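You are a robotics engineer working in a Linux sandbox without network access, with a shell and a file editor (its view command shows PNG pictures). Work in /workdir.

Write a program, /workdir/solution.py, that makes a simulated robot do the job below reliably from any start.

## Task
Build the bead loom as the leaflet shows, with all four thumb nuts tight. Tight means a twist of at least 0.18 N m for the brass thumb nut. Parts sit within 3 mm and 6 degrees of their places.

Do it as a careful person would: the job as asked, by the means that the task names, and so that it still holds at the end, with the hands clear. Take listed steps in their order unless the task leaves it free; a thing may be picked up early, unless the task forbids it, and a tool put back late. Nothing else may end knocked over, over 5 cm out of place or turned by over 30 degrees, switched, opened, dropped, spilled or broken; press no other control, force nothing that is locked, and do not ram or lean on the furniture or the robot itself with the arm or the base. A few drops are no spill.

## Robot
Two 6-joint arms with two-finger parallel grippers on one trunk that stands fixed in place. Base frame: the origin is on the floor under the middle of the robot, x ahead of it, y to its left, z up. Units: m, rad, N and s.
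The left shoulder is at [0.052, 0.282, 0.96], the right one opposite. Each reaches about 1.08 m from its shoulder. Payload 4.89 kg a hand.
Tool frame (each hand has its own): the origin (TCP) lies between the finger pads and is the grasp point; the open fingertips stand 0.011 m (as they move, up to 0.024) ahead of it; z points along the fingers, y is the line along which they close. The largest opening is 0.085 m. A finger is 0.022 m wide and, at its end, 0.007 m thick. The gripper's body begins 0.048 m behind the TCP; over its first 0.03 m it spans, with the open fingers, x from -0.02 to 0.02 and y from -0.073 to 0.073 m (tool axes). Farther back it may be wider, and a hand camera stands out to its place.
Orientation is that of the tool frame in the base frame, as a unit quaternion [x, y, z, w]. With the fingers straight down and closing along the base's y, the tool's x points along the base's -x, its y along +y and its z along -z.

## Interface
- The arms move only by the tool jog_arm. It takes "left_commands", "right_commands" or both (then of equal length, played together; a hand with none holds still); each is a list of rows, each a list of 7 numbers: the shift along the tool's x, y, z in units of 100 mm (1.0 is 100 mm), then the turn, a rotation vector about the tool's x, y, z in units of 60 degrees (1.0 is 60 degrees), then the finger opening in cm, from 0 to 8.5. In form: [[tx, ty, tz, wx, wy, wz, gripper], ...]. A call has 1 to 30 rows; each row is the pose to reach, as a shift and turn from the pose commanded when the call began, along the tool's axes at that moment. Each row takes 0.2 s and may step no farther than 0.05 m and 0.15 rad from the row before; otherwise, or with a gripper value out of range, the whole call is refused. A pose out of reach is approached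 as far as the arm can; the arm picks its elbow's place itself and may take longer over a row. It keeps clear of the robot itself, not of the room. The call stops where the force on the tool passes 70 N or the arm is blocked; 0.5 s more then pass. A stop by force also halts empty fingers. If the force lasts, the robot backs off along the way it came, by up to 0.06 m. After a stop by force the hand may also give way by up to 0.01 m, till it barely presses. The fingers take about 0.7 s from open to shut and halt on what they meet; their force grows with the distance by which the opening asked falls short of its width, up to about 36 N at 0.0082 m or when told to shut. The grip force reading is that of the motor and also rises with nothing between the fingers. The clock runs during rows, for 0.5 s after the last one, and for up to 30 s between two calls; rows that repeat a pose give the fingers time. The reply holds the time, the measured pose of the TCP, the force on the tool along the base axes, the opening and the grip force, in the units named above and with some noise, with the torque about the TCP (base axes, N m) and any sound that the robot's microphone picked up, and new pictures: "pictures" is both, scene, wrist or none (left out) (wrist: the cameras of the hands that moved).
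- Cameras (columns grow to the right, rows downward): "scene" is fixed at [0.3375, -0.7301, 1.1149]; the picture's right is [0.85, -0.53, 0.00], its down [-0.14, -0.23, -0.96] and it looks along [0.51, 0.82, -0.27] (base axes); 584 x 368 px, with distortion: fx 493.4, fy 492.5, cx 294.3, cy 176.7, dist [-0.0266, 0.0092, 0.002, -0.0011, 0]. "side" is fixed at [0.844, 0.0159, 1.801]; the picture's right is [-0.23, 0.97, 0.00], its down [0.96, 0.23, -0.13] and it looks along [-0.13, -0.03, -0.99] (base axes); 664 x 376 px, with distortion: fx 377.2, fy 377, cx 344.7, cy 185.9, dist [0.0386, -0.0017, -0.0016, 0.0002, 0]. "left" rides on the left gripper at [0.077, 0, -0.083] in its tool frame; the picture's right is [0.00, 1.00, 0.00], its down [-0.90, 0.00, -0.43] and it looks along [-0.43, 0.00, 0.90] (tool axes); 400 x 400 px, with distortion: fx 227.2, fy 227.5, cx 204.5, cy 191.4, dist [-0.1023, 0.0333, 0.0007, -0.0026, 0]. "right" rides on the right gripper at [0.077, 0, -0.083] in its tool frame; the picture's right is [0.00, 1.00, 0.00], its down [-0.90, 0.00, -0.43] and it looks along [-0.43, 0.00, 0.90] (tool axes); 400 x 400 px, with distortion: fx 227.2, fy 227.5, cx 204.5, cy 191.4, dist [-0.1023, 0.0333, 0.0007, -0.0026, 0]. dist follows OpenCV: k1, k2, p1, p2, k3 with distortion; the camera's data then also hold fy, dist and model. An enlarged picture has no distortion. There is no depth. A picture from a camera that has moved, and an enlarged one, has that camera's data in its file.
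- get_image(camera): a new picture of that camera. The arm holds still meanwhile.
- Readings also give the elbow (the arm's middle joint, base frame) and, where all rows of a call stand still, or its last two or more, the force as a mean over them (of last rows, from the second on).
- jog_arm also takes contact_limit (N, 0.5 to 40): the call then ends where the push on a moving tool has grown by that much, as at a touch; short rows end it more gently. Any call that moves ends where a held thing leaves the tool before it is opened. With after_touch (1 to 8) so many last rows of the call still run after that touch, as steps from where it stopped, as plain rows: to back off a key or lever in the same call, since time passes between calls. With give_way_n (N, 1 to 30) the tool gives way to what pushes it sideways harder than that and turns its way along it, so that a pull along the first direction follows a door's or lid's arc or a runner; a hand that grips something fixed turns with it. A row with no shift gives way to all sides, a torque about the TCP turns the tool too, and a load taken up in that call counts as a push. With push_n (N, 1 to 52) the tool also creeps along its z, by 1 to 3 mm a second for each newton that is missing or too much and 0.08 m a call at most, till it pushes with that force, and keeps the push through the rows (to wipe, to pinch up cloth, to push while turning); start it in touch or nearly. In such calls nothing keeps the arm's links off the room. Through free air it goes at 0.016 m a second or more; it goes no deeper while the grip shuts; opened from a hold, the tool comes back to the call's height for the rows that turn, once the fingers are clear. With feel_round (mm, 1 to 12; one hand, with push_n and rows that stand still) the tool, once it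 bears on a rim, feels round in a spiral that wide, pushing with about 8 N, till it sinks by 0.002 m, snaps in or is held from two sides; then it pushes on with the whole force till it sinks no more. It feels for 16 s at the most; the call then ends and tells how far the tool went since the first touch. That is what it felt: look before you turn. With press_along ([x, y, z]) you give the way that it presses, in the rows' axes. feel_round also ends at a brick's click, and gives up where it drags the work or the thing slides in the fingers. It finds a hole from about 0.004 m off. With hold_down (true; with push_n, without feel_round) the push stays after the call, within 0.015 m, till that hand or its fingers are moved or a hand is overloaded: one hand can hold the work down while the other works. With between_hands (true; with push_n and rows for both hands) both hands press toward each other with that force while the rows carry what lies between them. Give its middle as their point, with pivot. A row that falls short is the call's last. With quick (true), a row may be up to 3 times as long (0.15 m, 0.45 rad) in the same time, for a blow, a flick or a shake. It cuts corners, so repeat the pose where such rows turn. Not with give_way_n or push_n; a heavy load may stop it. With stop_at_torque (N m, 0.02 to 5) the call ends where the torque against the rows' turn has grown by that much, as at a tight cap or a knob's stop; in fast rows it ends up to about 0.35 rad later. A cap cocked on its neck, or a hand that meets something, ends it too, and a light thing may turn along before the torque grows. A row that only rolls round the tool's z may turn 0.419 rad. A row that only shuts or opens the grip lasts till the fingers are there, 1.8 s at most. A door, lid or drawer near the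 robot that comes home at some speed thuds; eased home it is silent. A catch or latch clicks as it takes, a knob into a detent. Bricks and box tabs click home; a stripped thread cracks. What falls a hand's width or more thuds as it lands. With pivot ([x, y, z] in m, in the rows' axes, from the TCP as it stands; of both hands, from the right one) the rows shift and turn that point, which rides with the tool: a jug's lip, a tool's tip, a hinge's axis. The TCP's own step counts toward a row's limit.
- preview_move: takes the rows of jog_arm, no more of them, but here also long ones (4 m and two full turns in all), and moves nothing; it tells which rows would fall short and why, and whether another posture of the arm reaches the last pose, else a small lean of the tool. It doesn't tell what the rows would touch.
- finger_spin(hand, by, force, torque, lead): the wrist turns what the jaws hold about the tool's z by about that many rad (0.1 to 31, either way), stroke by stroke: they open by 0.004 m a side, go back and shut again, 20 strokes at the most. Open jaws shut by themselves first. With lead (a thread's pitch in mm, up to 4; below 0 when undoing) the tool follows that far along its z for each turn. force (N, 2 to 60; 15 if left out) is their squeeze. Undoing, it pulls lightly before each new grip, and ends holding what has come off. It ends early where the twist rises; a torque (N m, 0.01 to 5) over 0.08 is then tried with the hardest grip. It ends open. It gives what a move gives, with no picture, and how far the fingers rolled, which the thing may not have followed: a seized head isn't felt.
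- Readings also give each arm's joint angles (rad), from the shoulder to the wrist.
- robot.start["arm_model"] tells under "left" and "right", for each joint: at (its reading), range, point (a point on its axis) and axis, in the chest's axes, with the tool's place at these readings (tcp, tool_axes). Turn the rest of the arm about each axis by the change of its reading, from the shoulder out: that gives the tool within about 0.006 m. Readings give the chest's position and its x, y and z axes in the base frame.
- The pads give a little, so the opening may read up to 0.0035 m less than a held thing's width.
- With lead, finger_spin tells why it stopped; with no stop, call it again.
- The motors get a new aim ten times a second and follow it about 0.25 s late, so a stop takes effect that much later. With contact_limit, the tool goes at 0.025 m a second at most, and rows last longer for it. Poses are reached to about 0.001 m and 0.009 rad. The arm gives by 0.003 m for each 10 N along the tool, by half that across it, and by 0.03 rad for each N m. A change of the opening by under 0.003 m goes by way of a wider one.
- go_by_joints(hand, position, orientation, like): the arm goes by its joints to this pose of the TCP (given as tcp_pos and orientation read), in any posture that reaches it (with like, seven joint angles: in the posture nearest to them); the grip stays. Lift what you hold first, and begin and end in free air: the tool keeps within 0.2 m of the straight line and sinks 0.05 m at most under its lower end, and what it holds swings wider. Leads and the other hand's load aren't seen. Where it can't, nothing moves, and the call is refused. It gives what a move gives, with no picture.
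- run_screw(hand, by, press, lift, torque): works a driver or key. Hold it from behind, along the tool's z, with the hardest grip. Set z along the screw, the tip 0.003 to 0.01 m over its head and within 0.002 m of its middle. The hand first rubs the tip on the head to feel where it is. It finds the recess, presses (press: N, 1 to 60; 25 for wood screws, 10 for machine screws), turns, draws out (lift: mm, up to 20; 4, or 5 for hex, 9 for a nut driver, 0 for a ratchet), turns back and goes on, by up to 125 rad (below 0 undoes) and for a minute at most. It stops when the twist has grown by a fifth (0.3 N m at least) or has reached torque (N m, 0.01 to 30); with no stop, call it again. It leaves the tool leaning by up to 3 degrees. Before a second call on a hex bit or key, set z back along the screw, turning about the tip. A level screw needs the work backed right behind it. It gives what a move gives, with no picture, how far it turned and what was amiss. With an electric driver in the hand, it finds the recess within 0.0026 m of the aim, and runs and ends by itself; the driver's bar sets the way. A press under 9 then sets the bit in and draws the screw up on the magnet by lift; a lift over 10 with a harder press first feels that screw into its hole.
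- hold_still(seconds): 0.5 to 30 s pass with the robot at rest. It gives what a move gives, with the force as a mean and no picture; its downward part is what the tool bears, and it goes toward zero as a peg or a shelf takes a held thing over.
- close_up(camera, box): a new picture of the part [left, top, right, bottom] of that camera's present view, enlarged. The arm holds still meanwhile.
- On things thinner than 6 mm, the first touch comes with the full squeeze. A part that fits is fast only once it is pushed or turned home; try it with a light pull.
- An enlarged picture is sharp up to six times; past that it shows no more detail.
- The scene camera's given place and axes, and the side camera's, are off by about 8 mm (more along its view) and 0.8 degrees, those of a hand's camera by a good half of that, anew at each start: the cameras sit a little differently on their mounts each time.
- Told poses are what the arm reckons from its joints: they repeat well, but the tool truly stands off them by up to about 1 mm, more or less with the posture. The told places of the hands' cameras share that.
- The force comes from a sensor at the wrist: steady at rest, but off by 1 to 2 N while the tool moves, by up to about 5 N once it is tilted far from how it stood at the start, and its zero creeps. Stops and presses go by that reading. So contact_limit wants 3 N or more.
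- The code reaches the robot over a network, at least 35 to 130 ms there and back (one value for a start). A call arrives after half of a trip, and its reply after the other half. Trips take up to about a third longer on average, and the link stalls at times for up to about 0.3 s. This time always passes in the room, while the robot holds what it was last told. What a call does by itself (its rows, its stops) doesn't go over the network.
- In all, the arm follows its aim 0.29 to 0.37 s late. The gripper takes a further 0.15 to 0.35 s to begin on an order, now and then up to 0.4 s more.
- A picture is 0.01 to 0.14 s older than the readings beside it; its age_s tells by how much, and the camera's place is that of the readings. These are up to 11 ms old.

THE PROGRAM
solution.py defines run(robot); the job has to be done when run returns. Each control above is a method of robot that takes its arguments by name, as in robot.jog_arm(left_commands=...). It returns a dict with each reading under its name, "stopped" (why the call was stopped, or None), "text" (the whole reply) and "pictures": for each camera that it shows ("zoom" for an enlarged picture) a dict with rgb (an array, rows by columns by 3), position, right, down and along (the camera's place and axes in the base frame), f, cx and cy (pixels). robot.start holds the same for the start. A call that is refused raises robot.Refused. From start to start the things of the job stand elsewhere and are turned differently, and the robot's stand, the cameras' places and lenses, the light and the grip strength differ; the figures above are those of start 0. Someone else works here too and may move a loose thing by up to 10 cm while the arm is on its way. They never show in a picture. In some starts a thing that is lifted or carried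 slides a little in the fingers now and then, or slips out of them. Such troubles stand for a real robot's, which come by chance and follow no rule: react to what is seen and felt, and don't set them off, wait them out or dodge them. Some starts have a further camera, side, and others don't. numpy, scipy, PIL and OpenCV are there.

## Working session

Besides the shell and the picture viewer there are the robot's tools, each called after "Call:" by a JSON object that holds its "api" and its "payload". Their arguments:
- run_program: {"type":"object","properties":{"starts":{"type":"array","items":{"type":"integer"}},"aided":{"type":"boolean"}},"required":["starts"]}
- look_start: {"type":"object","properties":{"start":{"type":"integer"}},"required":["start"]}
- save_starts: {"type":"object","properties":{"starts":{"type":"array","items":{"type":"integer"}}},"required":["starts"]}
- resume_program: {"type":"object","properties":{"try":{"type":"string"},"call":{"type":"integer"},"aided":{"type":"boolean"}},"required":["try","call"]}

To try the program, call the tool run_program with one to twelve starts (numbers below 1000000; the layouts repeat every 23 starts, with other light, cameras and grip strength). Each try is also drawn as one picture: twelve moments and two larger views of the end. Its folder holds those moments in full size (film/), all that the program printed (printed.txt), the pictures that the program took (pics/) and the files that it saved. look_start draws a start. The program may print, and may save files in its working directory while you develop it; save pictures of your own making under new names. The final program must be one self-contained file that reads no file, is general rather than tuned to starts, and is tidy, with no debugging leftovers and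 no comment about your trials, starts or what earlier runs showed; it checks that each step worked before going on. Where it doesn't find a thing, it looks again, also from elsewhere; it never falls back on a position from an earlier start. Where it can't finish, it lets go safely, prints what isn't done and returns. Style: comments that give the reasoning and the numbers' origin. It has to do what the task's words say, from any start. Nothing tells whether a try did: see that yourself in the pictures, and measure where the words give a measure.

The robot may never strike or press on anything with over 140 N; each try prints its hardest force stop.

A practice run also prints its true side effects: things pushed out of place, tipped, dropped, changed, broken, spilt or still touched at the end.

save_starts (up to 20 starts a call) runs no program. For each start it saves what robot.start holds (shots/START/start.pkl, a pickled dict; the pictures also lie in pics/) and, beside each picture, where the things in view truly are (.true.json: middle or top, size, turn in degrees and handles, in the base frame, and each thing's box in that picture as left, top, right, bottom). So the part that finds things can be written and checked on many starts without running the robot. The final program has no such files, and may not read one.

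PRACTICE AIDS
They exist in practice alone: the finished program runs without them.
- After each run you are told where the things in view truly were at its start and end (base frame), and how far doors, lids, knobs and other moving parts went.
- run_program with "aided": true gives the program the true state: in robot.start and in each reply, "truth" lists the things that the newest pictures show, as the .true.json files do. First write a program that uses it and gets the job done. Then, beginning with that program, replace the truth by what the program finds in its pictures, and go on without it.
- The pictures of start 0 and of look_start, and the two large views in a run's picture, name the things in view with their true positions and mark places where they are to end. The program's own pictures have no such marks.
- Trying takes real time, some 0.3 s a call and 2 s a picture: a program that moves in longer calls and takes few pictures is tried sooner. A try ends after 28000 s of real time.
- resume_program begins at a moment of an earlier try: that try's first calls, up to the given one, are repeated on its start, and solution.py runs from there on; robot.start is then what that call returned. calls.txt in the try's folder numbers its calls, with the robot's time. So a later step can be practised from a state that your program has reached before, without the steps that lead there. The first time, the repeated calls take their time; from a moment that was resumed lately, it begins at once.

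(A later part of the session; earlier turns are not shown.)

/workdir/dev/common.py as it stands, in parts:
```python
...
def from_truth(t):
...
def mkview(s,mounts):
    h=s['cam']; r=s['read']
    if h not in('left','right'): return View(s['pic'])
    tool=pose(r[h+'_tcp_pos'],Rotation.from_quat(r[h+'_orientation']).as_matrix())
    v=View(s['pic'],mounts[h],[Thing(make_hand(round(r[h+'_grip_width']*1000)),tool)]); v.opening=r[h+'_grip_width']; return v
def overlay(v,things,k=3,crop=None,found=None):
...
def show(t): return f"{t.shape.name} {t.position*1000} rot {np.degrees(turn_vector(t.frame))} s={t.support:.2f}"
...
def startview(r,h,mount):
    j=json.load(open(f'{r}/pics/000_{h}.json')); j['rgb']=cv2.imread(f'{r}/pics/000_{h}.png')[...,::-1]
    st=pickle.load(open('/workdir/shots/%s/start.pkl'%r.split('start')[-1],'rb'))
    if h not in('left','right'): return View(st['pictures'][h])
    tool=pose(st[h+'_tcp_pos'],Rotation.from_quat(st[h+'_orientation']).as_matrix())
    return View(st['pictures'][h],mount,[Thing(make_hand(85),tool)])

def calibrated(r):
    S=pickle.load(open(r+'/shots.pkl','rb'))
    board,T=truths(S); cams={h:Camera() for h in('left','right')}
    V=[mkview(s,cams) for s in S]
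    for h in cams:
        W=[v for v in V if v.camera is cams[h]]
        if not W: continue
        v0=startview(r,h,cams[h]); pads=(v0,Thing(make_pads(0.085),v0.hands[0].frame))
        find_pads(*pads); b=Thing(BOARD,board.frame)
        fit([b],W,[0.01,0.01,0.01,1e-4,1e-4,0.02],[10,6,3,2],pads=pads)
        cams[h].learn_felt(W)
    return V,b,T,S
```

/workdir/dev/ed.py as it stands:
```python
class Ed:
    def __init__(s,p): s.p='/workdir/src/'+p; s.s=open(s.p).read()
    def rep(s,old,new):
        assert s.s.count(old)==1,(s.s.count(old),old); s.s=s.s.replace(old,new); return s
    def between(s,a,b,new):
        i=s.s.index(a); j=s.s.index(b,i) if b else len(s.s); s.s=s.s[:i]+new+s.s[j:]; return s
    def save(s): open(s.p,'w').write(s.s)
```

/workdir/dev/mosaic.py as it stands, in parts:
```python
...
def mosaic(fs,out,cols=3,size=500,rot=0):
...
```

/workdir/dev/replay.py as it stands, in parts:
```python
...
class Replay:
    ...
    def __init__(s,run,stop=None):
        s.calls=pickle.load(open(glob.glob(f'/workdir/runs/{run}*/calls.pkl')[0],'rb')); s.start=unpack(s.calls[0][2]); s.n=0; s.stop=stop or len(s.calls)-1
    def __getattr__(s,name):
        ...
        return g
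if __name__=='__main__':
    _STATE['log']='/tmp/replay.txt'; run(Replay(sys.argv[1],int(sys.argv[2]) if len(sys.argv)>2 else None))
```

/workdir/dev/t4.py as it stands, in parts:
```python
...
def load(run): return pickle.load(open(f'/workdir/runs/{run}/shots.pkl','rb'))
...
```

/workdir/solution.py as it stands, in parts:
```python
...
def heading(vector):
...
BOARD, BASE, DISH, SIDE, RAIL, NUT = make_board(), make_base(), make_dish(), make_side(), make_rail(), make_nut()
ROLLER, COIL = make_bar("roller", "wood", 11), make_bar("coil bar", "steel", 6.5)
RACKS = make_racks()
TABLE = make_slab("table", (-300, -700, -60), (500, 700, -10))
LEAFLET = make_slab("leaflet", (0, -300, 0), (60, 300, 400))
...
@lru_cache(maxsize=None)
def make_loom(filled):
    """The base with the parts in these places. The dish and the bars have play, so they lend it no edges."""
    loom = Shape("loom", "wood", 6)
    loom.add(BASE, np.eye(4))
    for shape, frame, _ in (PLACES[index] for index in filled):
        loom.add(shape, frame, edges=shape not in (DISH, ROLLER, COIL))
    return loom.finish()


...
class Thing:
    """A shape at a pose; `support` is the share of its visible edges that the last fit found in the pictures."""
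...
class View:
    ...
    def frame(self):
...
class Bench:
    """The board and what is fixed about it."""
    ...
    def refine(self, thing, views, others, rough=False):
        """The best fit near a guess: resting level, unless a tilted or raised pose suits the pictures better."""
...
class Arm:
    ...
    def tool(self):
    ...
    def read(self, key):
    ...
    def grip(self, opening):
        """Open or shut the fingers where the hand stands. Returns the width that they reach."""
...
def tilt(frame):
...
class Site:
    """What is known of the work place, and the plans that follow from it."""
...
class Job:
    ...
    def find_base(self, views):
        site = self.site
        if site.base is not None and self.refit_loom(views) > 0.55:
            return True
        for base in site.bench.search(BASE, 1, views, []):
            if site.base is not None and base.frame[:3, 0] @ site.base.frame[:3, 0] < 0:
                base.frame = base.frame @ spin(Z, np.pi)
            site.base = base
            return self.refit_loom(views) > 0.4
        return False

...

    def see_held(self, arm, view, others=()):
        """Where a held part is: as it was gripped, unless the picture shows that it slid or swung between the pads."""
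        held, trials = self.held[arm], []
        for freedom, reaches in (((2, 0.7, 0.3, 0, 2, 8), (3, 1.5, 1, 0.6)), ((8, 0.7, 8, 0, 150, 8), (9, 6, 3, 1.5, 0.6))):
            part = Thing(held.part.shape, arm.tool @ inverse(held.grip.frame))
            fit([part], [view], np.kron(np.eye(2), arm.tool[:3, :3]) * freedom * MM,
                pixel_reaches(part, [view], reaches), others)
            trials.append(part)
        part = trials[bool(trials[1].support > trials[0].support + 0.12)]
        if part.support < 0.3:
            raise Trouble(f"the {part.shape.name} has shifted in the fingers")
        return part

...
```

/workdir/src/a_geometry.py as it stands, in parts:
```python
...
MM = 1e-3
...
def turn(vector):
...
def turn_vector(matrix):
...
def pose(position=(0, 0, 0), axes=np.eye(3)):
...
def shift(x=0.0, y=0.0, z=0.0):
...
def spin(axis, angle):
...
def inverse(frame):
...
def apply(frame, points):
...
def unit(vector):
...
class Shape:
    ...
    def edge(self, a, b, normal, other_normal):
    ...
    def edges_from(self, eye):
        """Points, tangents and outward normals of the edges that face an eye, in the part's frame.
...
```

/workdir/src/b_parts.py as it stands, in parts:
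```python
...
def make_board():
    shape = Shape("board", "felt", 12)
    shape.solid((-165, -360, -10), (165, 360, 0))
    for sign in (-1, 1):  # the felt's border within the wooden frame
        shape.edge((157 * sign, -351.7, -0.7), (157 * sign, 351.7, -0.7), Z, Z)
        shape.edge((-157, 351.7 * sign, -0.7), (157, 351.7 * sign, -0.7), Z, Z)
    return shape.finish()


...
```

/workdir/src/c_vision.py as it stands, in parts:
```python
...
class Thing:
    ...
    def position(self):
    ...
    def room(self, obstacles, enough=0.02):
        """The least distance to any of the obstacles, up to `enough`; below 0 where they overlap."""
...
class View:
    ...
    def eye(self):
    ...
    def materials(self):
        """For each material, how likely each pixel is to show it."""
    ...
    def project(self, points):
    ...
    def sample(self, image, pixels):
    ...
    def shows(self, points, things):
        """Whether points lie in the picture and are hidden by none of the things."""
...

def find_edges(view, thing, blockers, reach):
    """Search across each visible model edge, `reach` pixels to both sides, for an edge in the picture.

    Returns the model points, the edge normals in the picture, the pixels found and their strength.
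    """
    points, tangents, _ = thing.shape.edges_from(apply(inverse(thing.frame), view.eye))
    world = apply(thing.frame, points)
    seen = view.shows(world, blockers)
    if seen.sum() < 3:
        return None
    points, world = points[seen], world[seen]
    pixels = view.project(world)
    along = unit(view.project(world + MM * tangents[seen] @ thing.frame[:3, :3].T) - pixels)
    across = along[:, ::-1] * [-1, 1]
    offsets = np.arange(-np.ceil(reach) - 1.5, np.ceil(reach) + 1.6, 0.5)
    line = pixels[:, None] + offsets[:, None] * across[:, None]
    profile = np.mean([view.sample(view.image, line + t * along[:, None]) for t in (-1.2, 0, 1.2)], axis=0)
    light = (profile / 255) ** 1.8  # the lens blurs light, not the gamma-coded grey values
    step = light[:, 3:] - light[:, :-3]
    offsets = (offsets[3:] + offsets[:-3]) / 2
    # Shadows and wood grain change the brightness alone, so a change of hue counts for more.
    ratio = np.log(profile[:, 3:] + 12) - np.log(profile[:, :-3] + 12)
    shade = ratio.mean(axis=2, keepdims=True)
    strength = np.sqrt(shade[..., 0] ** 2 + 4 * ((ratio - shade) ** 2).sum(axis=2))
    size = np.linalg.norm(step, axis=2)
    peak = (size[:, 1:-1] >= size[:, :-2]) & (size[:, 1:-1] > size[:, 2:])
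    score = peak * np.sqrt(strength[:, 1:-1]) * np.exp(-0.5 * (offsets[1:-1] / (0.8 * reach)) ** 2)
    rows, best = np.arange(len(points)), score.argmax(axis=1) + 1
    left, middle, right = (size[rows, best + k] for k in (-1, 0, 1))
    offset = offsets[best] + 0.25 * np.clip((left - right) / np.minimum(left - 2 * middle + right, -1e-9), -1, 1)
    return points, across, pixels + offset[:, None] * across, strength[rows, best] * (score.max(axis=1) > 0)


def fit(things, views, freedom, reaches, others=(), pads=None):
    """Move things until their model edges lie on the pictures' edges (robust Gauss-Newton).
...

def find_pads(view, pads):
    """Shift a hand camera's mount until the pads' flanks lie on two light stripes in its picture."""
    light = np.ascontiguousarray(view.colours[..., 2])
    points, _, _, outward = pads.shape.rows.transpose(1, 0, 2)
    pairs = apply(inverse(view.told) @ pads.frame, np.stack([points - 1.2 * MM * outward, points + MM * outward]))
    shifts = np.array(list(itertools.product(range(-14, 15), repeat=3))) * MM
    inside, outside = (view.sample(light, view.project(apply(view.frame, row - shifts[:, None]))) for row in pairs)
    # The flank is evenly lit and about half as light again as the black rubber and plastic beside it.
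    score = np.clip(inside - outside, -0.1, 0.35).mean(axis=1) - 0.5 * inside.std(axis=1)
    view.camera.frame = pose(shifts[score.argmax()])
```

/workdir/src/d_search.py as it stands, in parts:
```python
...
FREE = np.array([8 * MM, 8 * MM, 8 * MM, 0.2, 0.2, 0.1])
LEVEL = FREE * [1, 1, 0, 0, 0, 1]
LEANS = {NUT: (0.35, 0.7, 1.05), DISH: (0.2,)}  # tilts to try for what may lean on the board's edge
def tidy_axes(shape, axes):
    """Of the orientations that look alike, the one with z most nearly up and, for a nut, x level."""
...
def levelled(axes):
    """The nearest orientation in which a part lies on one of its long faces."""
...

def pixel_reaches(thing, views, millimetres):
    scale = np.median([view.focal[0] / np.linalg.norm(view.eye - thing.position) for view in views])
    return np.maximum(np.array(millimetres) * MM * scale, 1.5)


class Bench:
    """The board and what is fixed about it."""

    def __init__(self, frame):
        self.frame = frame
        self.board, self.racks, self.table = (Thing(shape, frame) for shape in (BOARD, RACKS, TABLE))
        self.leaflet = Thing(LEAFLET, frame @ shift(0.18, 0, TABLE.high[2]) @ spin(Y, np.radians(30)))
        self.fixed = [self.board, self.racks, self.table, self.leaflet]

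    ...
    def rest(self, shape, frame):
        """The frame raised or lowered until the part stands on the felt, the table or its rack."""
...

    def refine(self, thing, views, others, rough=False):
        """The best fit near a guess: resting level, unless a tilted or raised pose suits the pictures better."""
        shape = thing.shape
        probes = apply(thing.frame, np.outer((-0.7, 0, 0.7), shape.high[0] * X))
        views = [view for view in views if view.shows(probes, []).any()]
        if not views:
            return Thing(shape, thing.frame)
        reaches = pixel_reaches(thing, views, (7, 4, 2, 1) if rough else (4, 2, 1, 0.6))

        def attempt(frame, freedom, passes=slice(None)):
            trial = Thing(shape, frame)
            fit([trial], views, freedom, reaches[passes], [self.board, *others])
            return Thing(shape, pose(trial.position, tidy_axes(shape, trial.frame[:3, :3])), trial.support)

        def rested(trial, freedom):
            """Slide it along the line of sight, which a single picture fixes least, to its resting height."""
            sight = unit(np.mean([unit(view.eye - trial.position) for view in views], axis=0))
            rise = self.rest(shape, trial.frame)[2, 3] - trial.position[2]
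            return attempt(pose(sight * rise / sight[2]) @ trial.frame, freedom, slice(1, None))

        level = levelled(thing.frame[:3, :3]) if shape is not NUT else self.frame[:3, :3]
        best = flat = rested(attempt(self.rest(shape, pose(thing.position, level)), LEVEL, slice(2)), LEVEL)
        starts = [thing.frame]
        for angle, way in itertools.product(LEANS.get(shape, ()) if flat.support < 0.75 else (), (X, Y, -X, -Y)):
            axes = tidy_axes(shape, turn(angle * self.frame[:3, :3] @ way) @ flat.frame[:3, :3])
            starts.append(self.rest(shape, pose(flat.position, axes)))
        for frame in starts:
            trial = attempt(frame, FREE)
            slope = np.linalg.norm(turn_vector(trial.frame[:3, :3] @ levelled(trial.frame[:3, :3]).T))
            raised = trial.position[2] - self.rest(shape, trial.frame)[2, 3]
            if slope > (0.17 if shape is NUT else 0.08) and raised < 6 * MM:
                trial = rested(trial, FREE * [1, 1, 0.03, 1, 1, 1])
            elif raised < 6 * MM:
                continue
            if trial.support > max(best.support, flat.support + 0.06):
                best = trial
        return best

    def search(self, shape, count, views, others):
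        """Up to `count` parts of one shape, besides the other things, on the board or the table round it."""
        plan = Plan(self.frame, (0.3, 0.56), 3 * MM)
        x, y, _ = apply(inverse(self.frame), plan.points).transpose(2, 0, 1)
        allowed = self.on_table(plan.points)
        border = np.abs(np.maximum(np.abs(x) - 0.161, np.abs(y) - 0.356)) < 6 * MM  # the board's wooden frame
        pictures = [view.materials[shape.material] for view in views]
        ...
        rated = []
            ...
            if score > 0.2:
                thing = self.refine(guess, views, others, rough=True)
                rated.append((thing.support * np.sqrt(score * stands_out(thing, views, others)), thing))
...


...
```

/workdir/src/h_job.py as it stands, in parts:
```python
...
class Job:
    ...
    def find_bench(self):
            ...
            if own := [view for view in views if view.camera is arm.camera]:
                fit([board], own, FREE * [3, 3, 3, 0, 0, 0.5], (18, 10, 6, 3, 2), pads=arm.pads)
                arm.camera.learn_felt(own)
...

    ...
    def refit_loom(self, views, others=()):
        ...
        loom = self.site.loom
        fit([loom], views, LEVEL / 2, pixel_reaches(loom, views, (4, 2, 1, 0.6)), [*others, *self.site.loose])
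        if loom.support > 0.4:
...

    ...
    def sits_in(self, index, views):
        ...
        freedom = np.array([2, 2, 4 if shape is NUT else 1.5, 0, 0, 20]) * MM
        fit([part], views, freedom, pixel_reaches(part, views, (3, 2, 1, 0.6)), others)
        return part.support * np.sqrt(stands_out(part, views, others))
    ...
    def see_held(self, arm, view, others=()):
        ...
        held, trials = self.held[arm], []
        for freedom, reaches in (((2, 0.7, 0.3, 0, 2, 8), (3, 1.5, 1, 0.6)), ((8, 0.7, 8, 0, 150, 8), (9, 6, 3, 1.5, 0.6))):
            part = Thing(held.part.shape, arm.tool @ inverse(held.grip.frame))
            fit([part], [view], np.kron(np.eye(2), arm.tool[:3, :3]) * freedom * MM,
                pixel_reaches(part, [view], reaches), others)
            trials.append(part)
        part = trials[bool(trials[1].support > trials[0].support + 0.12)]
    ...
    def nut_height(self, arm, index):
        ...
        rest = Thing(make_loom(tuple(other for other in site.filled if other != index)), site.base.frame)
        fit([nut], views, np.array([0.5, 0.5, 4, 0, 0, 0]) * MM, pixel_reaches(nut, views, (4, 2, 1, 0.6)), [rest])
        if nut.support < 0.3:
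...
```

```bash
cd /workdir/dev; cat > cases.py <<'E'
# cases.py RUN...: replays a try with its own solution.py and saves the inputs of every vision step in a neutral form
import sys,glob,pickle,os,io,contextlib,cv2,numpy as np
def unpack(r):
    r=dict(r)
    if r.get('pictures'): r['pictures']={k:dict(p,rgb=cv2.imdecode(np.frombuffer(p['rgb'],np.uint8),1)) for k,p in r['pictures'].items()}
    return r
class End(BaseException): pass
class Replay:
    class Refused(Exception): pass
    def __init__(s,d): s.calls=pickle.load(open(d+'/calls.pkl','rb')); s.start=unpack(s.calls[0][2]); s.n=0; s.truth=s.start.get('truth'); s.pics={}
    def __getattr__(s,name):
        def g(**k):
            s.n+=1
            if s.n>=len(s.calls): raise End()
            m,a,r=s.calls[s.n]; assert m==name,(s.n,m,name)
            if isinstance(r,str): raise s.Refused(r)
            if r.get('pictures'): s.truth=r.get('truth')
            return unpack(r)
        return g
def collect(d):
    G={}; exec(compile(open(d+'/solution.py').read(),'s','exec'),G); R=Replay(d); out=[]; J=[None]; depth=[0]
    looms={}; ml=G['make_loom']
    def make_loom(f): s=ml(f); looms[id(s)]=f; return s
    G['make_loom']=make_loom
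    hands={}; mh=G['make_hand']
    def make_hand(f): s=mh(f); hands[id(s)]=f; return s
    G['make_hand']=make_hand
    th=lambda t:(t.shape.name,t.frame.copy(),looms.get(id(t.shape),hands.get(id(t.shape))))
    oi=G['View'].__init__
    def vi(s,*a,**k): oi(s,*a,**k); s.call=R.n
    G['View'].__init__=vi
    vw=lambda v:dict(call=v.call,cam=v.camera.frame.copy(),felt=v.camera.felt,hands=[th(h) for h in v.hands])
    def hook(cls,name,f):
        old=getattr(G[cls],name)
        def g(self,*a,**k):
            c=f(self,*a,**k) if not depth[0] else None
            if c: c.update(kind=name,n=R.n,truth=R.truth,run=os.path.basename(d)); out.append(c)
            depth[0]+=1
            try: return old(self,*a,**k)
            finally: depth[0]-=1
        setattr(G[cls],name,g)
    site=lambda j:dict(bench=j.site.bench.frame.copy(),base=j.site.base.frame.copy() if j.site.base else None,filled=j.site.filled,loose=[th(p) for p in j.site.loose])
    hook('Bench','search',lambda s,shape,count,views,others:dict(bench=s.frame.copy(),shape=shape.name,count=count,views=[vw(v) for v in views],others=[th(o) for o in others]))
    hook('Bench','refine',lambda s,t,views,others,rough=False:dict(bench=s.frame.copy(),thing=th(t),views=[vw(v) for v in views],others=[th(o) for o in others]))
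    hook('Job','see_held',lambda s,arm,view,others=():dict(site(s),tool=arm.tool,thing=(s.held[arm].part.shape.name,arm.tool@G['inverse'](s.held[arm].grip.frame),None),views=[vw(view)],others=[th(o) for o in others]))
    hook('Job','refit_loom',lambda s,views,others=():dict(site(s),views=[vw(v) for v in views],others=[th(o) for o in others]))
    hook('Job','sits_in',lambda s,index,views:dict(site(s),index=index,views=[vw(v) for v in views]))
    with contextlib.redirect_stdout(io.StringIO()):
        try: G['_run'](R)
        except BaseException as e: err=repr(e)
        else: err=''
    pickle.dump(out,open(d+'/cases.pkl','wb')); print(d,len(out),R.n,len(R.calls),err[:80])
if __name__=='__main__':
    for p in sys.argv[1:]:
        for d in sorted(glob.glob(f'/workdir/runs/{p}*')):
            if not os.path.exists(d+'/cases.pkl'): collect(d)
E
cat > ev.py <<'E'
# helpers to evaluate the present vision code on saved cases
from common import *
from cases import unpack
import functools,types
NAMES={s.name:s for s in(BOARD,BASE,DISH,SIDE,RAIL,NUT,ROLLER,COIL,RACKS,TABLE,LEAFLET)}
def TH(t): return Thing(make_loom(t[2]) if t[0]=='loom' else make_hand(t[2]) if t[0]=='hand' else NAMES[t[0]],t[1].copy())
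@functools.lru_cache(2)
def calls(run): return pickle.load(open(f'/workdir/runs/{run}/calls.pkl','rb'))
@functools.lru_cache(40)
def _vw(run,call):
    p,=unpack(calls(run)[call][2])['pictures'].values(); return View(p)
def VW(c):
    out=[]
    for v in c['views']:
        w=_vw(c['run'],v['call']); w.camera.frame,w.camera.felt,w.hands=v['cam'],v['felt'],[TH(h) for h in v['hands']]; out.append(w)
    return out
def cases(kind,*pats):
    return [c for p in pats or [''] for f in sorted(glob.glob(f'/workdir/runs/{p}*/cases.pkl')) for c in pickle.load(open(f,'rb')) if c['kind']==kind]
def true(c,thing):
    name={'loom':'base'}.get(thing.shape.name,thing.shape.name).split()[-1]
    T=[t for t in c['truth'] or [] if t['name'].split()[-1]==name]
    if not T: return None
    t=min(T,key=lambda t:np.linalg.norm(np.array(t['centre'])-thing.position)); th=from_truth(t); th.tilt=t['tilt'] if thing.shape not in(ROLLER,COIL) else 0
    return th
def err(c,thing):
    t=true(c,thing)
    if t is None: return None
    dy=0 if thing.shape is NUT else (np.degrees(heading(thing.frame[:,0])-heading(t.frame[:,0]))+90)%180-90
    return np.r_[(thing.position-t.position)*1000,dy,np.degrees(tilt(thing.frame))-t.tilt]
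def job(c):
    j=Job.__new__(Job); j.site=s=Site(Bench(c['bench']),[]); s.base=Thing(BASE,c['base'].copy()); s.filled=c['filled']; s.loose=[TH(p) for p in c['loose']]; j.held={}; return j
E
cat > ev1.py <<'E'
from ev import *
only=sys.argv[1].split(',')
for c in cases('refine',*sys.argv[2:]):
    if c['thing'][0] not in only and only!=['all']: continue
    t0=time.time(); r=Bench(c['bench']).refine(TH(c['thing']),VW(c),[TH(o) for o in c['others']])
    print(c['run'],c['n'],r.shape.name,err(c,r),'s=%.2f'%r.support,'%.1fs'%(time.time()-t0))
E
(python3 cases.py 015_start18 015_start2 & python3 cases.py 015_start3 015_start6; wait); python3 ev1.py dish,nut
```

```text
/workdir/runs/015_start18 2 25 163 KeyError('robot')
/workdir/runs/015_start2 2 24 85 KeyError('robot')
/workdir/runs/015_start3 2 25 105 KeyError('robot')
/workdir/runs/015_start6 2 25 128 KeyError('robot')
```

```bash
cd /workdir/dev; rm ../runs/015*/cases.pkl; sed -i "s|exec(compile(open(d+'/solution.py').read(),'s','exec'),G)|exec(compile(open(d+'/solution.py').read().split('# ================= development')[0],'s','exec'),G)|; s|G\['_run'\](R)|G['run'](R)|" cases.py; (python3 cases.py 015_start18 015_start2 & python3 cases.py 015_start3 015_start6; wait); python3 ev1.py dish,nut
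```

```text
/workdir/runs/015_start18 53 162 163 TypeError("can't multiply sequence by non-int of type 'numpy.bool'")
/workdir/runs/015_start2 29 84 85 TypeError("can't multiply sequence by non-int of type 'numpy.bool'")
/workdir/runs/015_start3 31 104 105 TypeError("can't multiply sequence by non-int of type 'numpy.bool'")
/workdir/runs/015_start6 37 127 128 TypeError("can't multiply sequence by non-int of type 'numpy.bool'")
015_start18 27 dish [-1.24  0.69  3.87 -0.41 13.56] s=0.76 0.1s
015_start18 52 dish [-1.39  0.78  4.9  -0.45 16.89] s=0.70 0.1s
015_start18 77 dish [-3.3   1.48  6.05 -0.52 10.32] s=0.56 0.1s
015_start18 79 dish [-3.11  0.01  0.57 -0.36  0.  ] s=0.61 0.1s
015_start18 81 dish [-3.39  0.08  0.57 -0.39  0.  ] s=0.63 0.1s
015_start18 91 dish [-1.36  1.66  7.4  -1.11  7.9 ] s=0.66 0.1s
015_start18 107 dish [-0.85  1.09  4.09 -0.01 12.98] s=0.77 0.1s
015_start18 109 dish [ 0.02  0.09  0.57 -0.21  0.  ] s=0.65 0.1s
015_start18 111 dish [-0.25  0.26  0.57 -0.25  0.  ] s=0.63 0.1s
015_start2 26 dish [-1.71  1.46 -0.13 -0.5   0.  ] s=0.52 0.1s
015_start3 28 nut [ 1.55 -0.14  0.54  0.    0.  ] s=0.66 0.2s
015_start3 38 nut [1.55 0.2  0.54 0.   0.  ] s=0.76 0.0s
015_start3 52 dish [ 1.29 -0.1   0.54 -0.51  0.  ] s=0.86 0.0s
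015_start6 28 dish [-0.31 -1.3   0.62 -0.1   0.  ] s=0.96 0.0s
015_start6 38 dish [0.89 0.37 0.62 0.39 0.  ] s=0.84 0.0s
015_start6 40 nut [ 0.41 -0.37  4.11  0.   11.66] s=0.75 0.2s
015_start6 42 nut [ 0.4  -0.66  0.62  0.    0.  ] s=0.61 0.2s
015_start6 44 nut [ 0.36 -0.66  0.62  0.    0.  ] s=0.71 0.2s
015_start6 54 nut [ 0.57 -1.28  0.62  0.    0.  ] s=0.81 0.0s
015_start6 68 dish [1.11 0.19 0.62 0.3  0.  ] s=0.97 0.0s
```

```bash
cd /workdir/dev; cat > t22.py <<'E'
from ev import *
for c in cases('refine'):
    g=TH(c['thing']); t=true(c,g)
    if g.shape is BASE: t.frame=pose(t.position,g.frame[:3,:3])
    V=VW(c); out=[]
    for dz in(-3,0,3):
        th=Thing(t.shape,shift(z=dz*MM)@t.frame)
        fit([th],V,FREE*[1,1,1,0,0,1],pixel_reaches(th,V,(3,2,1,0.6,0.6)),[TH(o) for o in c['others']]); out.append((th.support,err(c,th)))
    s,e=max(out,key=lambda o:o[0])
    arm=[k for k in calls(c['run'])[c['n']][1].values()][0]
    print(c['run'],c['n'],arm,g.shape.name,e,'s=%.2f'%s, V[0].camera.frame[:3,3]*1000,np.degrees(turn_vector(V[0].camera.frame)))
E
python3 t22.py
```

```text
015_start18 27 right dish [ 0.67 -0.17 -0.73 -0.47  0.  ] s=0.96 [-2.94 -0.28 -1.77] [ 0.71  0.58 -0.14]
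015_start18 52 right dish [ 0.72 -0.13 -0.72 -0.48  0.  ] s=0.97 [-2.94 -0.28 -1.77] [ 0.71  0.58 -0.14]
015_start18 77 right dish [ 0.64 -0.12 -1.   -0.51  0.  ] s=0.94 [-2.94 -0.28 -1.77] [ 0.71  0.58 -0.14]
015_start18 79 right dish [ 0.3  -0.03 -0.97 -0.45  0.  ] s=0.95 [-2.94 -0.28 -1.77] [ 0.71  0.58 -0.14]
015_start18 81 right dish [ 0.6  -0.21 -0.79 -0.47  0.  ] s=0.97 [-2.94 -0.28 -1.77] [ 0.71  0.58 -0.14]
015_start18 91 right dish [ 0.27  0.63 -1.51 -0.15  0.  ] s=0.99 [-2.94 -0.28 -1.77] [ 0.71  0.58 -0.14]
015_start18 94 left base [-0.14 -0.01  0.15  0.05  0.  ] s=0.89 [ 1.39  0.78 -4.67] [-0.18 -0.11 -0.1 ]
015_start18 104 left base [-0.55  0.21  0.18  0.39  0.  ] s=0.90 [ 1.39  0.78 -4.67] [-0.18 -0.11 -0.1 ]
015_start18 107 right dish [ 0.13  0.04 -0.73 -0.25  0.  ] s=1.00 [-2.94 -0.28 -1.77] [ 0.71  0.58 -0.14]
015_start18 109 right dish [ 0.38  0.16 -0.83 -0.13  0.  ] s=0.99 [-2.94 -0.28 -1.77] [ 0.71  0.58 -0.14]
015_start18 111 right dish [ 0.03 -0.01 -0.71 -0.21  0.  ] s=0.97 [-2.94 -0.28 -1.77] [ 0.71  0.58 -0.14]
015_start18 125 left side [-0.29 -0.18  0.11 -0.02  0.  ] s=0.95 [ 1.39  0.78 -4.67] [-0.18 -0.11 -0.1 ]
015_start18 140 left side [-0.27 -0.2   0.34 -0.01  0.  ] s=0.94 [ 1.39  0.78 -4.67] [-0.18 -0.11 -0.1 ]
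015_start18 156 left roller [-0.17 -0.04 -0.02  0.03  0.  ] s=0.83 [ 1.39  0.78 -4.67] [-0.18 -0.11 -0.1 ]
015_start2 26 left dish [ 0.33 -0.49 -1.71  0.06  0.  ] s=0.96 [-1.84  0.85  0.43] [-0.2  -0.16 -0.3 ]
015_start2 39 left side [ 0.53 -0.11 -0.75 -0.03  0.  ] s=0.92 [-1.84  0.85  0.43] [-0.2  -0.16 -0.3 ]
015_start2 54 left side [ 0.64 -0.12 -0.7   0.32  0.  ] s=0.93 [-1.84  0.85  0.43] [-0.2  -0.16 -0.3 ]
015_start2 78 left roller [ 0.45  0.36 -0.62  0.01  0.  ] s=0.81 [-1.84  0.85  0.43] [-0.2  -0.16 -0.3 ]
015_start3 28 left nut [ 4.19 -0.76 -3.4   0.    0.  ] s=0.79 [1.63 2.19 2.73] [ 0.19 -0.4   0.49]
015_start3 38 left nut [ 4.   -0.39 -5.51  0.    0.  ] s=0.83 [1.63 2.19 2.73] [ 0.19 -0.4   0.49]
015_start3 40 left base [ 1.25 -0.14  1.25  0.01  0.  ] s=0.75 [1.63 2.19 2.73] [ 0.19 -0.4   0.49]
015_start3 50 left base [1.2  0.02 1.21 0.36 0.  ] s=0.78 [1.63 2.19 2.73] [ 0.19 -0.4   0.49]
015_start3 52 left dish [ 1.59 -0.17 -0.22 -0.47  0.  ] s=0.97 [1.63 2.19 2.73] [ 0.19 -0.4   0.49]
015_start3 65 left side [ 0.97 -0.19  0.31 -0.09  0.  ] s=0.90 [1.63 2.19 2.73] [ 0.19 -0.4   0.49]
015_start3 83 left side [ 0.33 -0.19  1.41 -0.06  0.  ] s=0.91 [1.63 2.19 2.73] [ 0.19 -0.4   0.49]
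015_start3 98 left roller [ 0.99  0.31  0.6  -0.02  0.  ] s=0.86 [1.63 2.19 2.73] [ 0.19 -0.4   0.49]
015_start6 28 left dish [-0.29 -1.45  0.2  -0.04  0.  ] s=0.95 [ 0.08  4.1  11.18] [-0.11  0.29  0.33]
015_start6 38 left dish [ 1.06  0.35 -0.47  0.22  0.  ] s=0.94 [ 0.08  4.1  11.18] [-0.11  0.29  0.33]
015_start6 40 left nut [-0.59 -0.23  2.08  0.    0.  ] s=0.79 [ 0.08  4.1  11.18] [-0.11  0.29  0.33]
015_start6 42 left nut [-2.31  0.24  3.39  0.    0.  ] s=0.73 [ 0.08  4.1  11.18] [-0.11  0.29  0.33]
015_start6 44 left nut [-0.68 -0.08  2.29  0.    0.  ] s=0.79 [ 0.08  4.1  11.18] [-0.11  0.29  0.33]
015_start6 54 left nut [ 2.68 -2.24 -6.69  0.    0.  ] s=0.84 [ 0.08  4.1  11.18] [-0.11  0.29  0.33]
015_start6 56 left base [-0.1  -1.01  1.7  -0.02  0.  ] s=0.83 [ 0.08  4.1  11.18] [-0.11  0.29  0.33]
015_start6 66 left base [-0.18 -0.32  1.46 -0.33  0.  ] s=0.85 [ 0.08  4.1  11.18] [-0.11  0.29  0.33]
015_start6 68 left dish [1.21 0.09 0.04 0.24 0.  ] s=0.97 [ 0.08  4.1  11.18] [-0.11  0.29  0.33]
015_start6 81 left side [ 0.52 -0.6   0.87 -0.09  0.  ] s=0.90 [ 0.08  4.1  11.18] [-0.11  0.29  0.33]
015_start6 96 left side [ 0.38 -0.48  0.98 -0.11  0.  ] s=0.93 [ 0.08  4.1  11.18] [-0.11  0.29  0.33]
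015_start6 121 left roller [ 0.36 -0.39  1.13 -0.    0.  ] s=0.77 [ 0.08  4.1  11.18] [-0.11  0.29  0.33]
```

```bash
cd /workdir/dev; cp -r ../src /tmp/src015; cat > ev2.py <<'E'
# robustness of refine against errors of the first guess
from ev import *
rng=np.random.default_rng(0); res={}; t0=time.time()
for c in cases('refine',*sys.argv[1:]):
    g=TH(c['thing']); t=true(c,g)
    if t is None or t.tilt>3: continue
    if g.shape is BASE: t.frame=pose(t.position,g.frame[:3,:3])
    B=Bench(c['bench']); V=VW(c); O=[TH(o) for o in c['others']]
    for k in range(6):
        d=rng.normal(size=3)*[2.2,2.2,0.02]*[MM,MM,1]
        r=B.refine(Thing(g.shape,shift(d[0],d[1])@t.frame@spin(Z,d[2])),V,O)
        res.setdefault(g.shape.name,[]).append(np.r_[err(c,r),r.support])
for k,v in res.items():
    v=np.array(v); e=np.hypot(v[:,0],v[:,1])
    print(k,len(v),'xy med %.1f p90 %.1f max %.1f'%(np.median(e),np.percentile(e,90),e.max()),'>2mm %d'%(e>2).sum(),'yaw p90 %.1f'%np.percentile(abs(v[:,3]),90),'tilted %d'%(abs(v[:,4])>1).sum(),'z',np.abs(v[:,2]).max().round(1),'s min %.2f med %.2f'%(v[:,5].min(),np.median(v[:,5])))
print('%.0fs'%(time.time()-t0))
E
python3 ev2.py
python3 - <<'E'
from ed import Ed
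e=Ed('c_vision.py')
e.rep('''    points, tangents, _ = thing.shape.edges_from(apply(inverse(thing.frame), view.eye))
    world = apply(thing.frame, points)
    seen = view.shows(world, blockers)
    if seen.sum() < 3:
        return None
    points, world = points[seen], world[seen]
    pixels = view.project(world)
    along = unit(view.project(world + MM * tangents[seen] @ thing.frame[:3, :3].T) - pixels)
    across = along[:, ::-1] * [-1, 1]
''','''    edges = thing.shape.edges_from(apply(inverse(thing.frame), view.eye))
    points, tangents, outward = edges[:, view.shows(apply(thing.frame, edges[0]), blockers)]
    if len(points) < 3:
        return None
    pixels, ahead, beside = view.project(apply(thing.frame, points + MM * np.array([0 * points, tangents, outward])))
    along = unit(ahead - pixels)
    across = along[:, ::-1] * [-1, 1]
''')
e.rep('''    rows, best = np.arange(len(points)), score.argmax(axis=1) + 1
''','''    if thing.shape.material in ("teal", "brass"):  # nothing else has these colours, so they end at the outline
        inside = view.sample(view.materials[thing.shape.material], line)
        fall = (inside[:, :-5] - inside[:, 5:]) * np.sign(((beside - pixels) * across).sum(axis=1))[:, None]
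        score *= 1 + 6 * np.maximum(fall, 0)
    rows, best = np.arange(len(points)), score.argmax(axis=1) + 1
''').save()
E
python3 ev2.py
```

```text
dish 84 xy med 1.7 p90 3.6 max 7.0 >2mm 38 yaw p90 0.7 tilted 43 z 8.7 s min 0.46 med 0.65
base 36 xy med 1.4 p90 3.3 max 4.8 >2mm 13 yaw p90 1.9 tilted 0 z 0.6 s min 0.36 med 0.55
side 48 xy med 1.0 p90 4.7 max 8.0 >2mm 12 yaw p90 1.2 tilted 1 z 0.8 s min 0.16 med 0.90
roller 24 xy med 1.0 p90 2.9 max 7.7 >2mm 4 yaw p90 0.2 tilted 0 z 0.6 s min 0.19 med 0.78
nut 36 xy med 0.8 p90 1.7 max 4.6 >2mm 2 yaw p90 0.0 tilted 20 z 8.2 s min 0.31 med 0.72
22s
dish 84 xy med 1.4 p90 3.3 max 6.4 >2mm 29 yaw p90 0.7 tilted 39 z 13.7 s min 0.44 med 0.66
base 36 xy med 1.4 p90 3.3 max 4.8 >2mm 13 yaw p90 1.9 tilted 0 z 0.6 s min 0.36 med 0.55
side 48 xy med 1.0 p90 4.7 max 8.0 >2mm 12 yaw p90 1.2 tilted 1 z 0.8 s min 0.16 med 0.90
roller 24 xy med 1.0 p90 2.9 max 7.7 >2mm 4 yaw p90 0.2 tilted 0 z 0.6 s min 0.19 med 0.78
nut 36 xy med 1.1 p90 1.8 max 6.6 >2mm 1 yaw p90 0.0 tilted 22 z 4.9 s min 0.31 med 0.74
23s
```

```bash
cd /workdir/dev; python3 - <<'E'
from ed import Ed
e=Ed('c_vision.py')
e.between('def find_edges(','def find_pads(','''class Edges:
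    """The visible edge points of a thing in one view, and the picture's edges within `reach` across each of them."""

    def __init__(self, view, thing, blockers, reach):
        self.view, self.thing = view, thing
        self.reach = max(reach * view.focal[0] / np.linalg.norm(view.eye - thing.position), 1.5)  # in pixels
        edges = thing.shape.edges_from(apply(inverse(thing.frame), view.eye))
        self.points, tangents, outward = edges[:, view.shows(apply(thing.frame, edges[0]), blockers)]
        if len(self.points):
            probes = self.points + MM * np.array([0 * tangents, tangents, outward])
            self.pixels, ahead, beside = view.project(apply(thing.frame, probes))
            along = unit(ahead - self.pixels)
            self.across = along[:, ::-1] * [-1, 1]
            self.scan(along, np.sign(((beside - self.pixels) * self.across).sum(axis=1)))

    def scan(self, along, outside):
        """Find, every half pixel across the model's edges, whether there is an edge, how clear, and just where."""
        view, material = self.view, self.thing.shape.material
        offsets = np.arange(-np.ceil(self.reach) - 1.5, np.ceil(self.reach) + 1.6, 0.5)
        line = self.pixels[:, None] + offsets[:, None] * self.across[:, None]
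        profile = np.mean([view.sample(view.image, line + t * along[:, None]) for t in (-1.2, 0, 1.2)], axis=0)
        light = (profile / 255) ** 1.8  # the lens blurs light, not the gamma-coded grey values
        size = np.linalg.norm(light[:, 3:] - light[:, :-3], axis=2)
        left, middle, right = size[:, :-2], size[:, 1:-1], size[:, 2:]
        # Shadows and wood grain change the brightness alone, so a change of hue counts for more.
        ratio = np.log(profile[:, 4:-1] + 12) - np.log(profile[:, 1:-4] + 12)
        shade = ratio.mean(axis=2, keepdims=True)
        self.strength = np.sqrt(shade[..., 0] ** 2 + 4 * ((ratio - shade) ** 2).sum(axis=2))
        self.strength *= (middle >= left) & (middle > right)
        self.appeal = np.sqrt(np.minimum(self.strength, 0.6))
        if material in ("teal", "brass"):  # nothing else has these colours, so they end at the part's outline
            share = view.sample(view.materials[material], line)
            self.appeal *= 1 + 3 * np.maximum((share[:, :-5] - share[:, 5:]) * outside[:, None], 0)
        self.offsets = (offsets[5:] + offsets[:-5]) / 2
        self.exact = self.offsets + 0.25 * np.clip((left - right) / np.minimum(left - 2 * middle + right, -1e-9), -1, 1)

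    def motion(self):
        """How far the points have moved across their edges since the scan, in pixels, and the derivatives
        of that by six motions of the thing and six of the camera."""
        view, world = self.view, apply(self.thing.frame, self.points)
        probes = view.project(world + 1e-4 * np.array([0 * X, X, Y, Z])[:, None])
        slope = ((probes[1:] - probes[0]) * self.across).sum(axis=2).T / 1e-4
        local = -slope @ view.frame[:3, :3]
        derivatives = np.hstack([slope, np.cross(world - self.thing.position, slope),
                                 local, np.cross(apply(inverse(view.frame), world), local)])
        return ((probes[0] - self.pixels) * self.across).sum(axis=1), derivatives

    def votes(self, motions):
        """For each of many motions of the thing, how well its edges then lie on the picture's."""
        nearness = np.exp(-0.5 * ((self.offsets[:, None] - self.offsets) / max(0.7, self.reach / 10)) ** 2)
        table = np.pad(np.float32((self.appeal[:, None] * nearness).max(axis=2)), ((0, 0), (1, 1)))
        columns = np.rint(2 * (self.motion()[1][:, :6] @ motions.T - self.offsets[0]) + 1).astype(int)
        return np.take_along_axis(table, np.clip(columns, 0, table.shape[1] - 1), axis=1).sum(axis=0)

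    @cached_property
    def matches(self):
        """Offset and strength of the likeliest edge for each point."""
        best = (self.appeal * np.exp(-0.5 * (self.offsets / (0.8 * self.reach)) ** 2)).argmax(axis=1)
        return self.exact[np.arange(len(best)), best], self.strength[np.arange(len(best)), best]


SAMPLES = np.random.default_rng(0).uniform(-1, 1, (1500, 6)) * np.linspace(0, 1, 1500)[:, None] ** 0.2


def fit(thing, views, freedom, reaches, others=(), pads=None):
    """Move a thing until its model edges lie on the pictures' edges.

    `freedom` is the spread allowed about the starting pose: three shifts and three turns, along the base axes
    or as a 6 x 6 matrix whose columns are the free motions. Parts have many parallel edges close together,
    so a vote among motions up to the first of the `reaches` (mm) comes first; robust Gauss-Newton steps follow
    for the others. Given `pads`, a view and the finger pads in it, the views' camera is corrected too.
    """
    def scan(reach):
        found = [Edges(view, thing, [thing, *view.hands, *others], reach * MM) for view in views]
        return [edges for edges in found if len(edges.points)]

    def move(step):
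        thing.frame = pose(thing.position + step[:3], turn(step[3:6]) @ thing.frame[:3, :3])

    camera, basis = views[0].camera, np.diag([0] * 6 + [5 * MM] * 3 + [0.01] * 3) * bool(pads)
    basis[:6, :6] = freedom = np.diag(freedom) if np.ndim(freedom) == 1 else freedom
    sway = np.linalg.norm(freedom[:3], axis=0) + np.linalg.norm(freedom[3:], axis=0) * thing.shape.high[0]
    motions = SAMPLES * np.minimum(2, reaches[0] * MM / (sway + 1e-9)) @ freedom.T
    move(motions[np.argmax(sum(edges.votes(motions) for edges in scan(1.4 * reaches[0])))])
    moved = np.zeros(12)
    for reach in reaches[1:]:
        found = scan(reach) + (4 * [Edges(*pads, [], 0.7 * MM)] if pads else [])
        for _ in range(3):
            normal, gradient, hits, count = np.eye(12), -moved.copy(), 0, 0
            for edges in found:
                (offsets, strength), (done, derivatives) = edges.matches, edges.motion()
                derivatives[:, :6] *= edges.thing is thing
                miss, jacobian = (offsets - done) / edges.reach, derivatives @ basis / edges.reach
                weight = 4 * np.clip((strength - 0.04) / 0.3, 0, 1) / (1 + (miss / 0.3) ** 2) ** 2
                normal += jacobian.T @ (jacobian * weight[:, None])
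                gradient += jacobian.T @ (miss * weight)
                if edges.thing is thing:
                    hits, count = hits + ((strength > 0.08) & (np.abs(miss) < 0.67)).sum(), count + len(miss)
            step = np.linalg.solve(normal, gradient)
            moved += step
            step = basis @ step
            move(step)
            camera.frame = camera.frame @ pose(step[6:9], turn(step[9:]))
            thing.support = hits / max(count, 20)


''').save()
e=Ed('d_search.py')
e.between('def pixel_reaches','class Bench','')
e.rep('''        reaches = pixel_reaches(thing, views, (7, 4, 2, 1) if rough else (4, 2, 1, 0.6))

        def attempt(frame, freedom, passes=slice(None)):
            trial = Thing(shape, frame)
            fit([trial], views, freedom, reaches[passes], [self.board, *others])
''','''
        def attempt(frame, freedom, reaches):
            trial = Thing(shape, frame)
            fit(trial, views, freedom, reaches, [self.board, *others])
''')
e.rep("@ trial.frame, freedom, slice(1, None))","@ trial.frame, freedom, (2, 1.2, 0.8))")
e.between("        level = levelled(thing.frame","            slope = np.linalg",'''        level = levelled(thing.frame[:3, :3]) if shape is not NUT else self.frame[:3, :3]
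        best = flat = rested(attempt(self.rest(shape, pose(thing.position, level)), LEVEL, (7, 2)), LEVEL)
        ground = self.ground(apply(flat.frame, shape.corners + 3 * MM * np.sign(shape.corners)))
        if np.ptp(ground) == 0 and flat.room([self.racks, *others]) > 3 * MM:
            return flat  # it has nothing to lean on
        starts = [thing.frame]
        for angle, way in itertools.product(LEANS.get(shape, ()) if flat.support < 0.75 else (), (X, Y, -X, -Y)):
            axes = tidy_axes(shape, turn(angle * self.frame[:3, :3] @ way) @ flat.frame[:3, :3])
            starts.append(self.rest(shape, pose(flat.position, axes)))
        for frame in starts:
            trial = attempt(frame, FREE, (3, 3, 2, 1, 0.8))
''')
e.rep("def refine(self, thing, views, others, rough=False):","def refine(self, thing, views, others):").rep("self.refine(guess, views, others, rough=True)","self.refine(guess, views, others)")
e.save()
e=Ed('h_job.py')
e.rep("fit([board], own, FREE * [3, 3, 3, 0, 0, 0.5], (18, 10, 6, 3, 2), pads=arm.pads)","fit(board, own, FREE * [3, 3, 3, 0, 0, 0.5], (20, 16, 10, 5, 3), pads=arm.pads)")
e.rep("fit([loom], views, LEVEL / 2, pixel_reaches(loom, views, (4, 2, 1, 0.6)), [*others, *self.site.loose])","fit(loom, views, LEVEL / 2, (5, 1.5, 1, 0.6), [*others, *self.site.loose])")
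e.rep("fit([part], views, freedom, pixel_reaches(part, views, (3, 2, 1, 0.6)), others)","fit(part, views, freedom, (3, 1.5, 1, 0.6), others)")
e.rep('''            fit([part], [view], np.kron(np.eye(2), arm.tool[:3, :3]) * freedom * MM,
                pixel_reaches(part, [view], reaches), others)
''','''            fit(part, [view], np.kron(np.eye(2), arm.tool[:3, :3]) * freedom * MM, reaches, others)
''')
e.rep("(9, 6, 3, 1.5, 0.6)","(10, 4, 2, 1, 0.6)")
e.rep("fit([nut], views, np.array([0.5, 0.5, 4, 0, 0, 0]) * MM, pixel_reaches(nut, views, (4, 2, 1, 0.6)), [rest])","fit(nut, views, np.array([0.5, 0.5, 4, 0, 0, 0]) * MM, (6, 1.5, 1, 0.6), [rest])")
e.save()
Ed('b_parts.py').rep('''        shape.edge((157 * sign, -351.7, -0.7), (157 * sign, 351.7, -0.7), Z, Z)
        shape.edge((-157, 351.7 * sign, -0.7), (157, 351.7 * sign, -0.7), Z, Z)''','''        shape.edge((157 * sign, -351.7, -0.3), (157 * sign, 351.7, -0.3), Z, Z)
        shape.edge((-157, 351.7 * sign, -0.3), (157, 351.7 * sign, -0.3), Z, Z)''').save()
E
python3 ev2.py
```

```text
dish 84 xy med 0.5 p90 1.3 max 1.4 >2mm 0 yaw p90 0.5 tilted 0 z 0.6 s min 0.54 med 0.71
base 36 xy med 0.7 p90 1.5 max 1.5 >2mm 0 yaw p90 0.4 tilted 0 z 0.6 s min 0.76 med 0.83
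side 48 xy med 0.8 p90 1.2 max 1.4 >2mm 0 yaw p90 0.3 tilted 0 z 0.6 s min 0.88 med 0.93
roller 24 xy med 0.7 p90 1.2 max 1.4 >2mm 0 yaw p90 0.0 tilted 0 z 0.6 s min 0.81 med 0.86
nut 36 xy med 0.9 p90 1.7 max 1.8 >2mm 0 yaw p90 0.0 tilted 0 z 0.6 s min 0.58 med 0.74
9s
```

```bash
cd /workdir/dev; sed -i 's/fit(\[b\],W,\[0.01,0.01,0.01,1e-4,1e-4,0.02\],\[10,6,3,2\],pads=pads)/fit(b,W,FREE*[3,3,3,0,0,0.5],(20,16,10,5,3),pads=pads)/' common.py; cat t14.py; cat > ev3.py <<'E'
# the survey's detector on saved cases
from ev import *
bad=n=0; t0=time.time(); E={}
for c in cases('search',*sys.argv[1:]):
    sh=NAMES[c['shape']]; t1=time.time()
    c['truth']=[t for v in c['views'] for t in calls(c['run'])[v['call']][2].get('truth') or []]
    found=Bench(c['bench']).search(sh,c['count'],VW(c),[TH(o) for o in c['others']])
    if len(found)<c['count']: print(c['run'],c['n'],sh.name,'MISSING',c['count']-len(found))
    for f in found:
        e=err(c,f)
        if e is None: continue
        E.setdefault(sh.name,[]).append(np.r_[e,f.support])
        if np.abs(e[:3]).max()>3 or abs(e[3])>2 or abs(e[4])>6: print(c['run'],c['n'],show(f),e)
for k,v in E.items(): v=np.array(v); print(k,len(v),'mean',v.mean(0),'sd',v.std(0),'smin %.2f'%v[:,5].min())
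print('%.0fs'%(time.time()-t0))
E
python3 ev3.py
```

```text
from common import *
for r in (RUNS if len(sys.argv)<2 else [x for x in RUNS if x.split('start')[-1] in sys.argv[1:]]):
    V,b,T,S=calibrated(r); print(r[-8:],b.position*1000)
    B=Bench(b.frame)
    known=[]
    for sh,n in((BASE,1),(SIDE,2),(DISH,1),(RAIL,2),(ROLLER,2),(COIL,2),(NUT,4)):
        t0=time.time(); F=B.search(sh,n,V,known); known+=F[:n]
        out=[]
        for k,f in enumerate(F):
            t=min((t for t in T if t.shape is sh),key=lambda t:np.linalg.norm(t.position-f.position))
            e=(f.position-t.position)*1000
            out.append(('' if k<n else '  X')+'[s%.2f e%s t%.0f/%d]'%(f.support,'%.1f,%.1f'%(np.hypot(*e[:2]),e[2]),np.degrees(np.arccos(min(1,f.frame[2,2]))),t.tilt))
        print('  ',sh.name[:6],'%.1fs'%(time.time()-t0),*out)
    if len(sys.argv)>1: mosaic([overlay(v,known) for v in V],'v.png',4,490)
015_start18 25 coil bar [ 749.85 -275.9   766.57] rot [0.   0.   2.67] s=0.57 [-0.15  5.1   0.57  2.67  0.  ]
015_start18 25 nut [635.48 200.9  747.57] rot [ 0.    0.   -0.67] s=0.62 [ -0.52  -0.1   -3.43   0.   -47.  ]
015_start18 50 coil bar [ 881.61 -276.01  766.57] rot [-0.    0.   -3.11] s=0.61 [-3.39  4.99  0.57 -3.11  0.  ]
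015_start18 50 coil bar [ 748.91 -273.96  766.57] rot [-0.    0.   -0.07] s=0.55 [-1.09  7.04  0.57 -0.07  0.  ]
015_start18 50 nut [634.87 200.77 747.57] rot [0.   0.   1.83] s=0.60 [ -1.13  -0.23  -3.43   0.   -47.  ]
015_start18 75 coil bar [ 750.25 -275.81  766.57] rot [0.   0.   2.89] s=0.52 [0.25 5.19 0.57 2.89 0.  ]
015_start18 75 nut [636.57 201.89 754.19] rot [ 41.17 -41.08 -82.91] s=0.67 [0.57 0.89 3.19 0.   5.72]
015_start3 25 coil bar [ 881.79 -275.68  766.54] rot [-0.    0.   -3.31] s=0.51 [-3.21  5.32  0.54 -3.31  0.  ]
015_start3 25 coil bar [ 750.06 -273.82  766.54] rot [-0.    0.   -0.46] s=0.53 [ 0.06  7.18  0.54 -0.46  0.  ]
015_start6 25 coil bar [ 881.99 -228.99  766.62] rot [-0.    0.   -2.33] s=0.59 [-3.01  2.01  0.62 -2.33  0.  ]
base 4 mean [ 0.18 -0.38  0.4  -0.21  0.    0.74] sd [0.36 0.6  0.31 0.17 0.   0.08] smin 0.63
side 12 mean [ 0.32 -0.27  0.46  0.02  0.    0.83] sd [0.65 0.23 0.26 0.09 0.   0.06] smin 0.75
dish 6 mean [ 0.23  0.33  0.46 -0.45  0.    0.86] sd [0.65 0.86 0.26 0.24 0.   0.03] smin 0.82
rail 12 mean [-0.24  0.7   0.46 -0.05  0.    0.83] sd [0.49 1.12 0.26 0.06 0.   0.1 ] smin 0.65
roller 12 mean [-0.28 -0.12  0.46  0.17  0.    0.76] sd [0.76 0.26 0.26 0.74 0.   0.04] smin 0.65
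coil bar 12 mean [-1.65  3.31  0.46 -0.14  0.    0.6 ] sd [1.23 2.8  0.26 1.92 0.   0.07] smin 0.51
nut 24 mean [-0.29  0.3   0.12  0.   -3.49  0.75] sd [ 0.74  0.87  1.34  0.   13.2   0.07] smin 0.60
53s
```

```bash
cd /workdir/dev; cat > t23.py <<'E'
from ev import *
ims=[]
for run,name,pos in(('015_start3','coil bar',(0.75,-0.281,0.766)),('015_start18','nut',(0.636,0.201,0.751))):
  c=[c for c in cases('search',run) if c['shape']==name][0]
  c['truth']=[t for v in c['views'] for t in calls(c['run'])[v['call']][2].get('truth') or []]
  t=true(c,Thing(NAMES[name],pose(pos)))
  V=[v for v in VW(c) if v.shows(t.position[None],v.hands)[0]]; V.sort(key=lambda v:np.linalg.norm(v.eye-t.position))
  for v in V[:3]:
    u,w=v.project(t.position).astype(int); r=45 if name!='nut' else 20; k=6 if name!='nut' else 13
    box=[max(0,u-r),max(0,w-r),u+r,w+r]
    ims.append(overlay(v,[t] if name!='nut' else [],k=k,crop=box))
mosaic(ims,'v.png',3,500)
E
python3 t23.py
```

```text
(no output)
```

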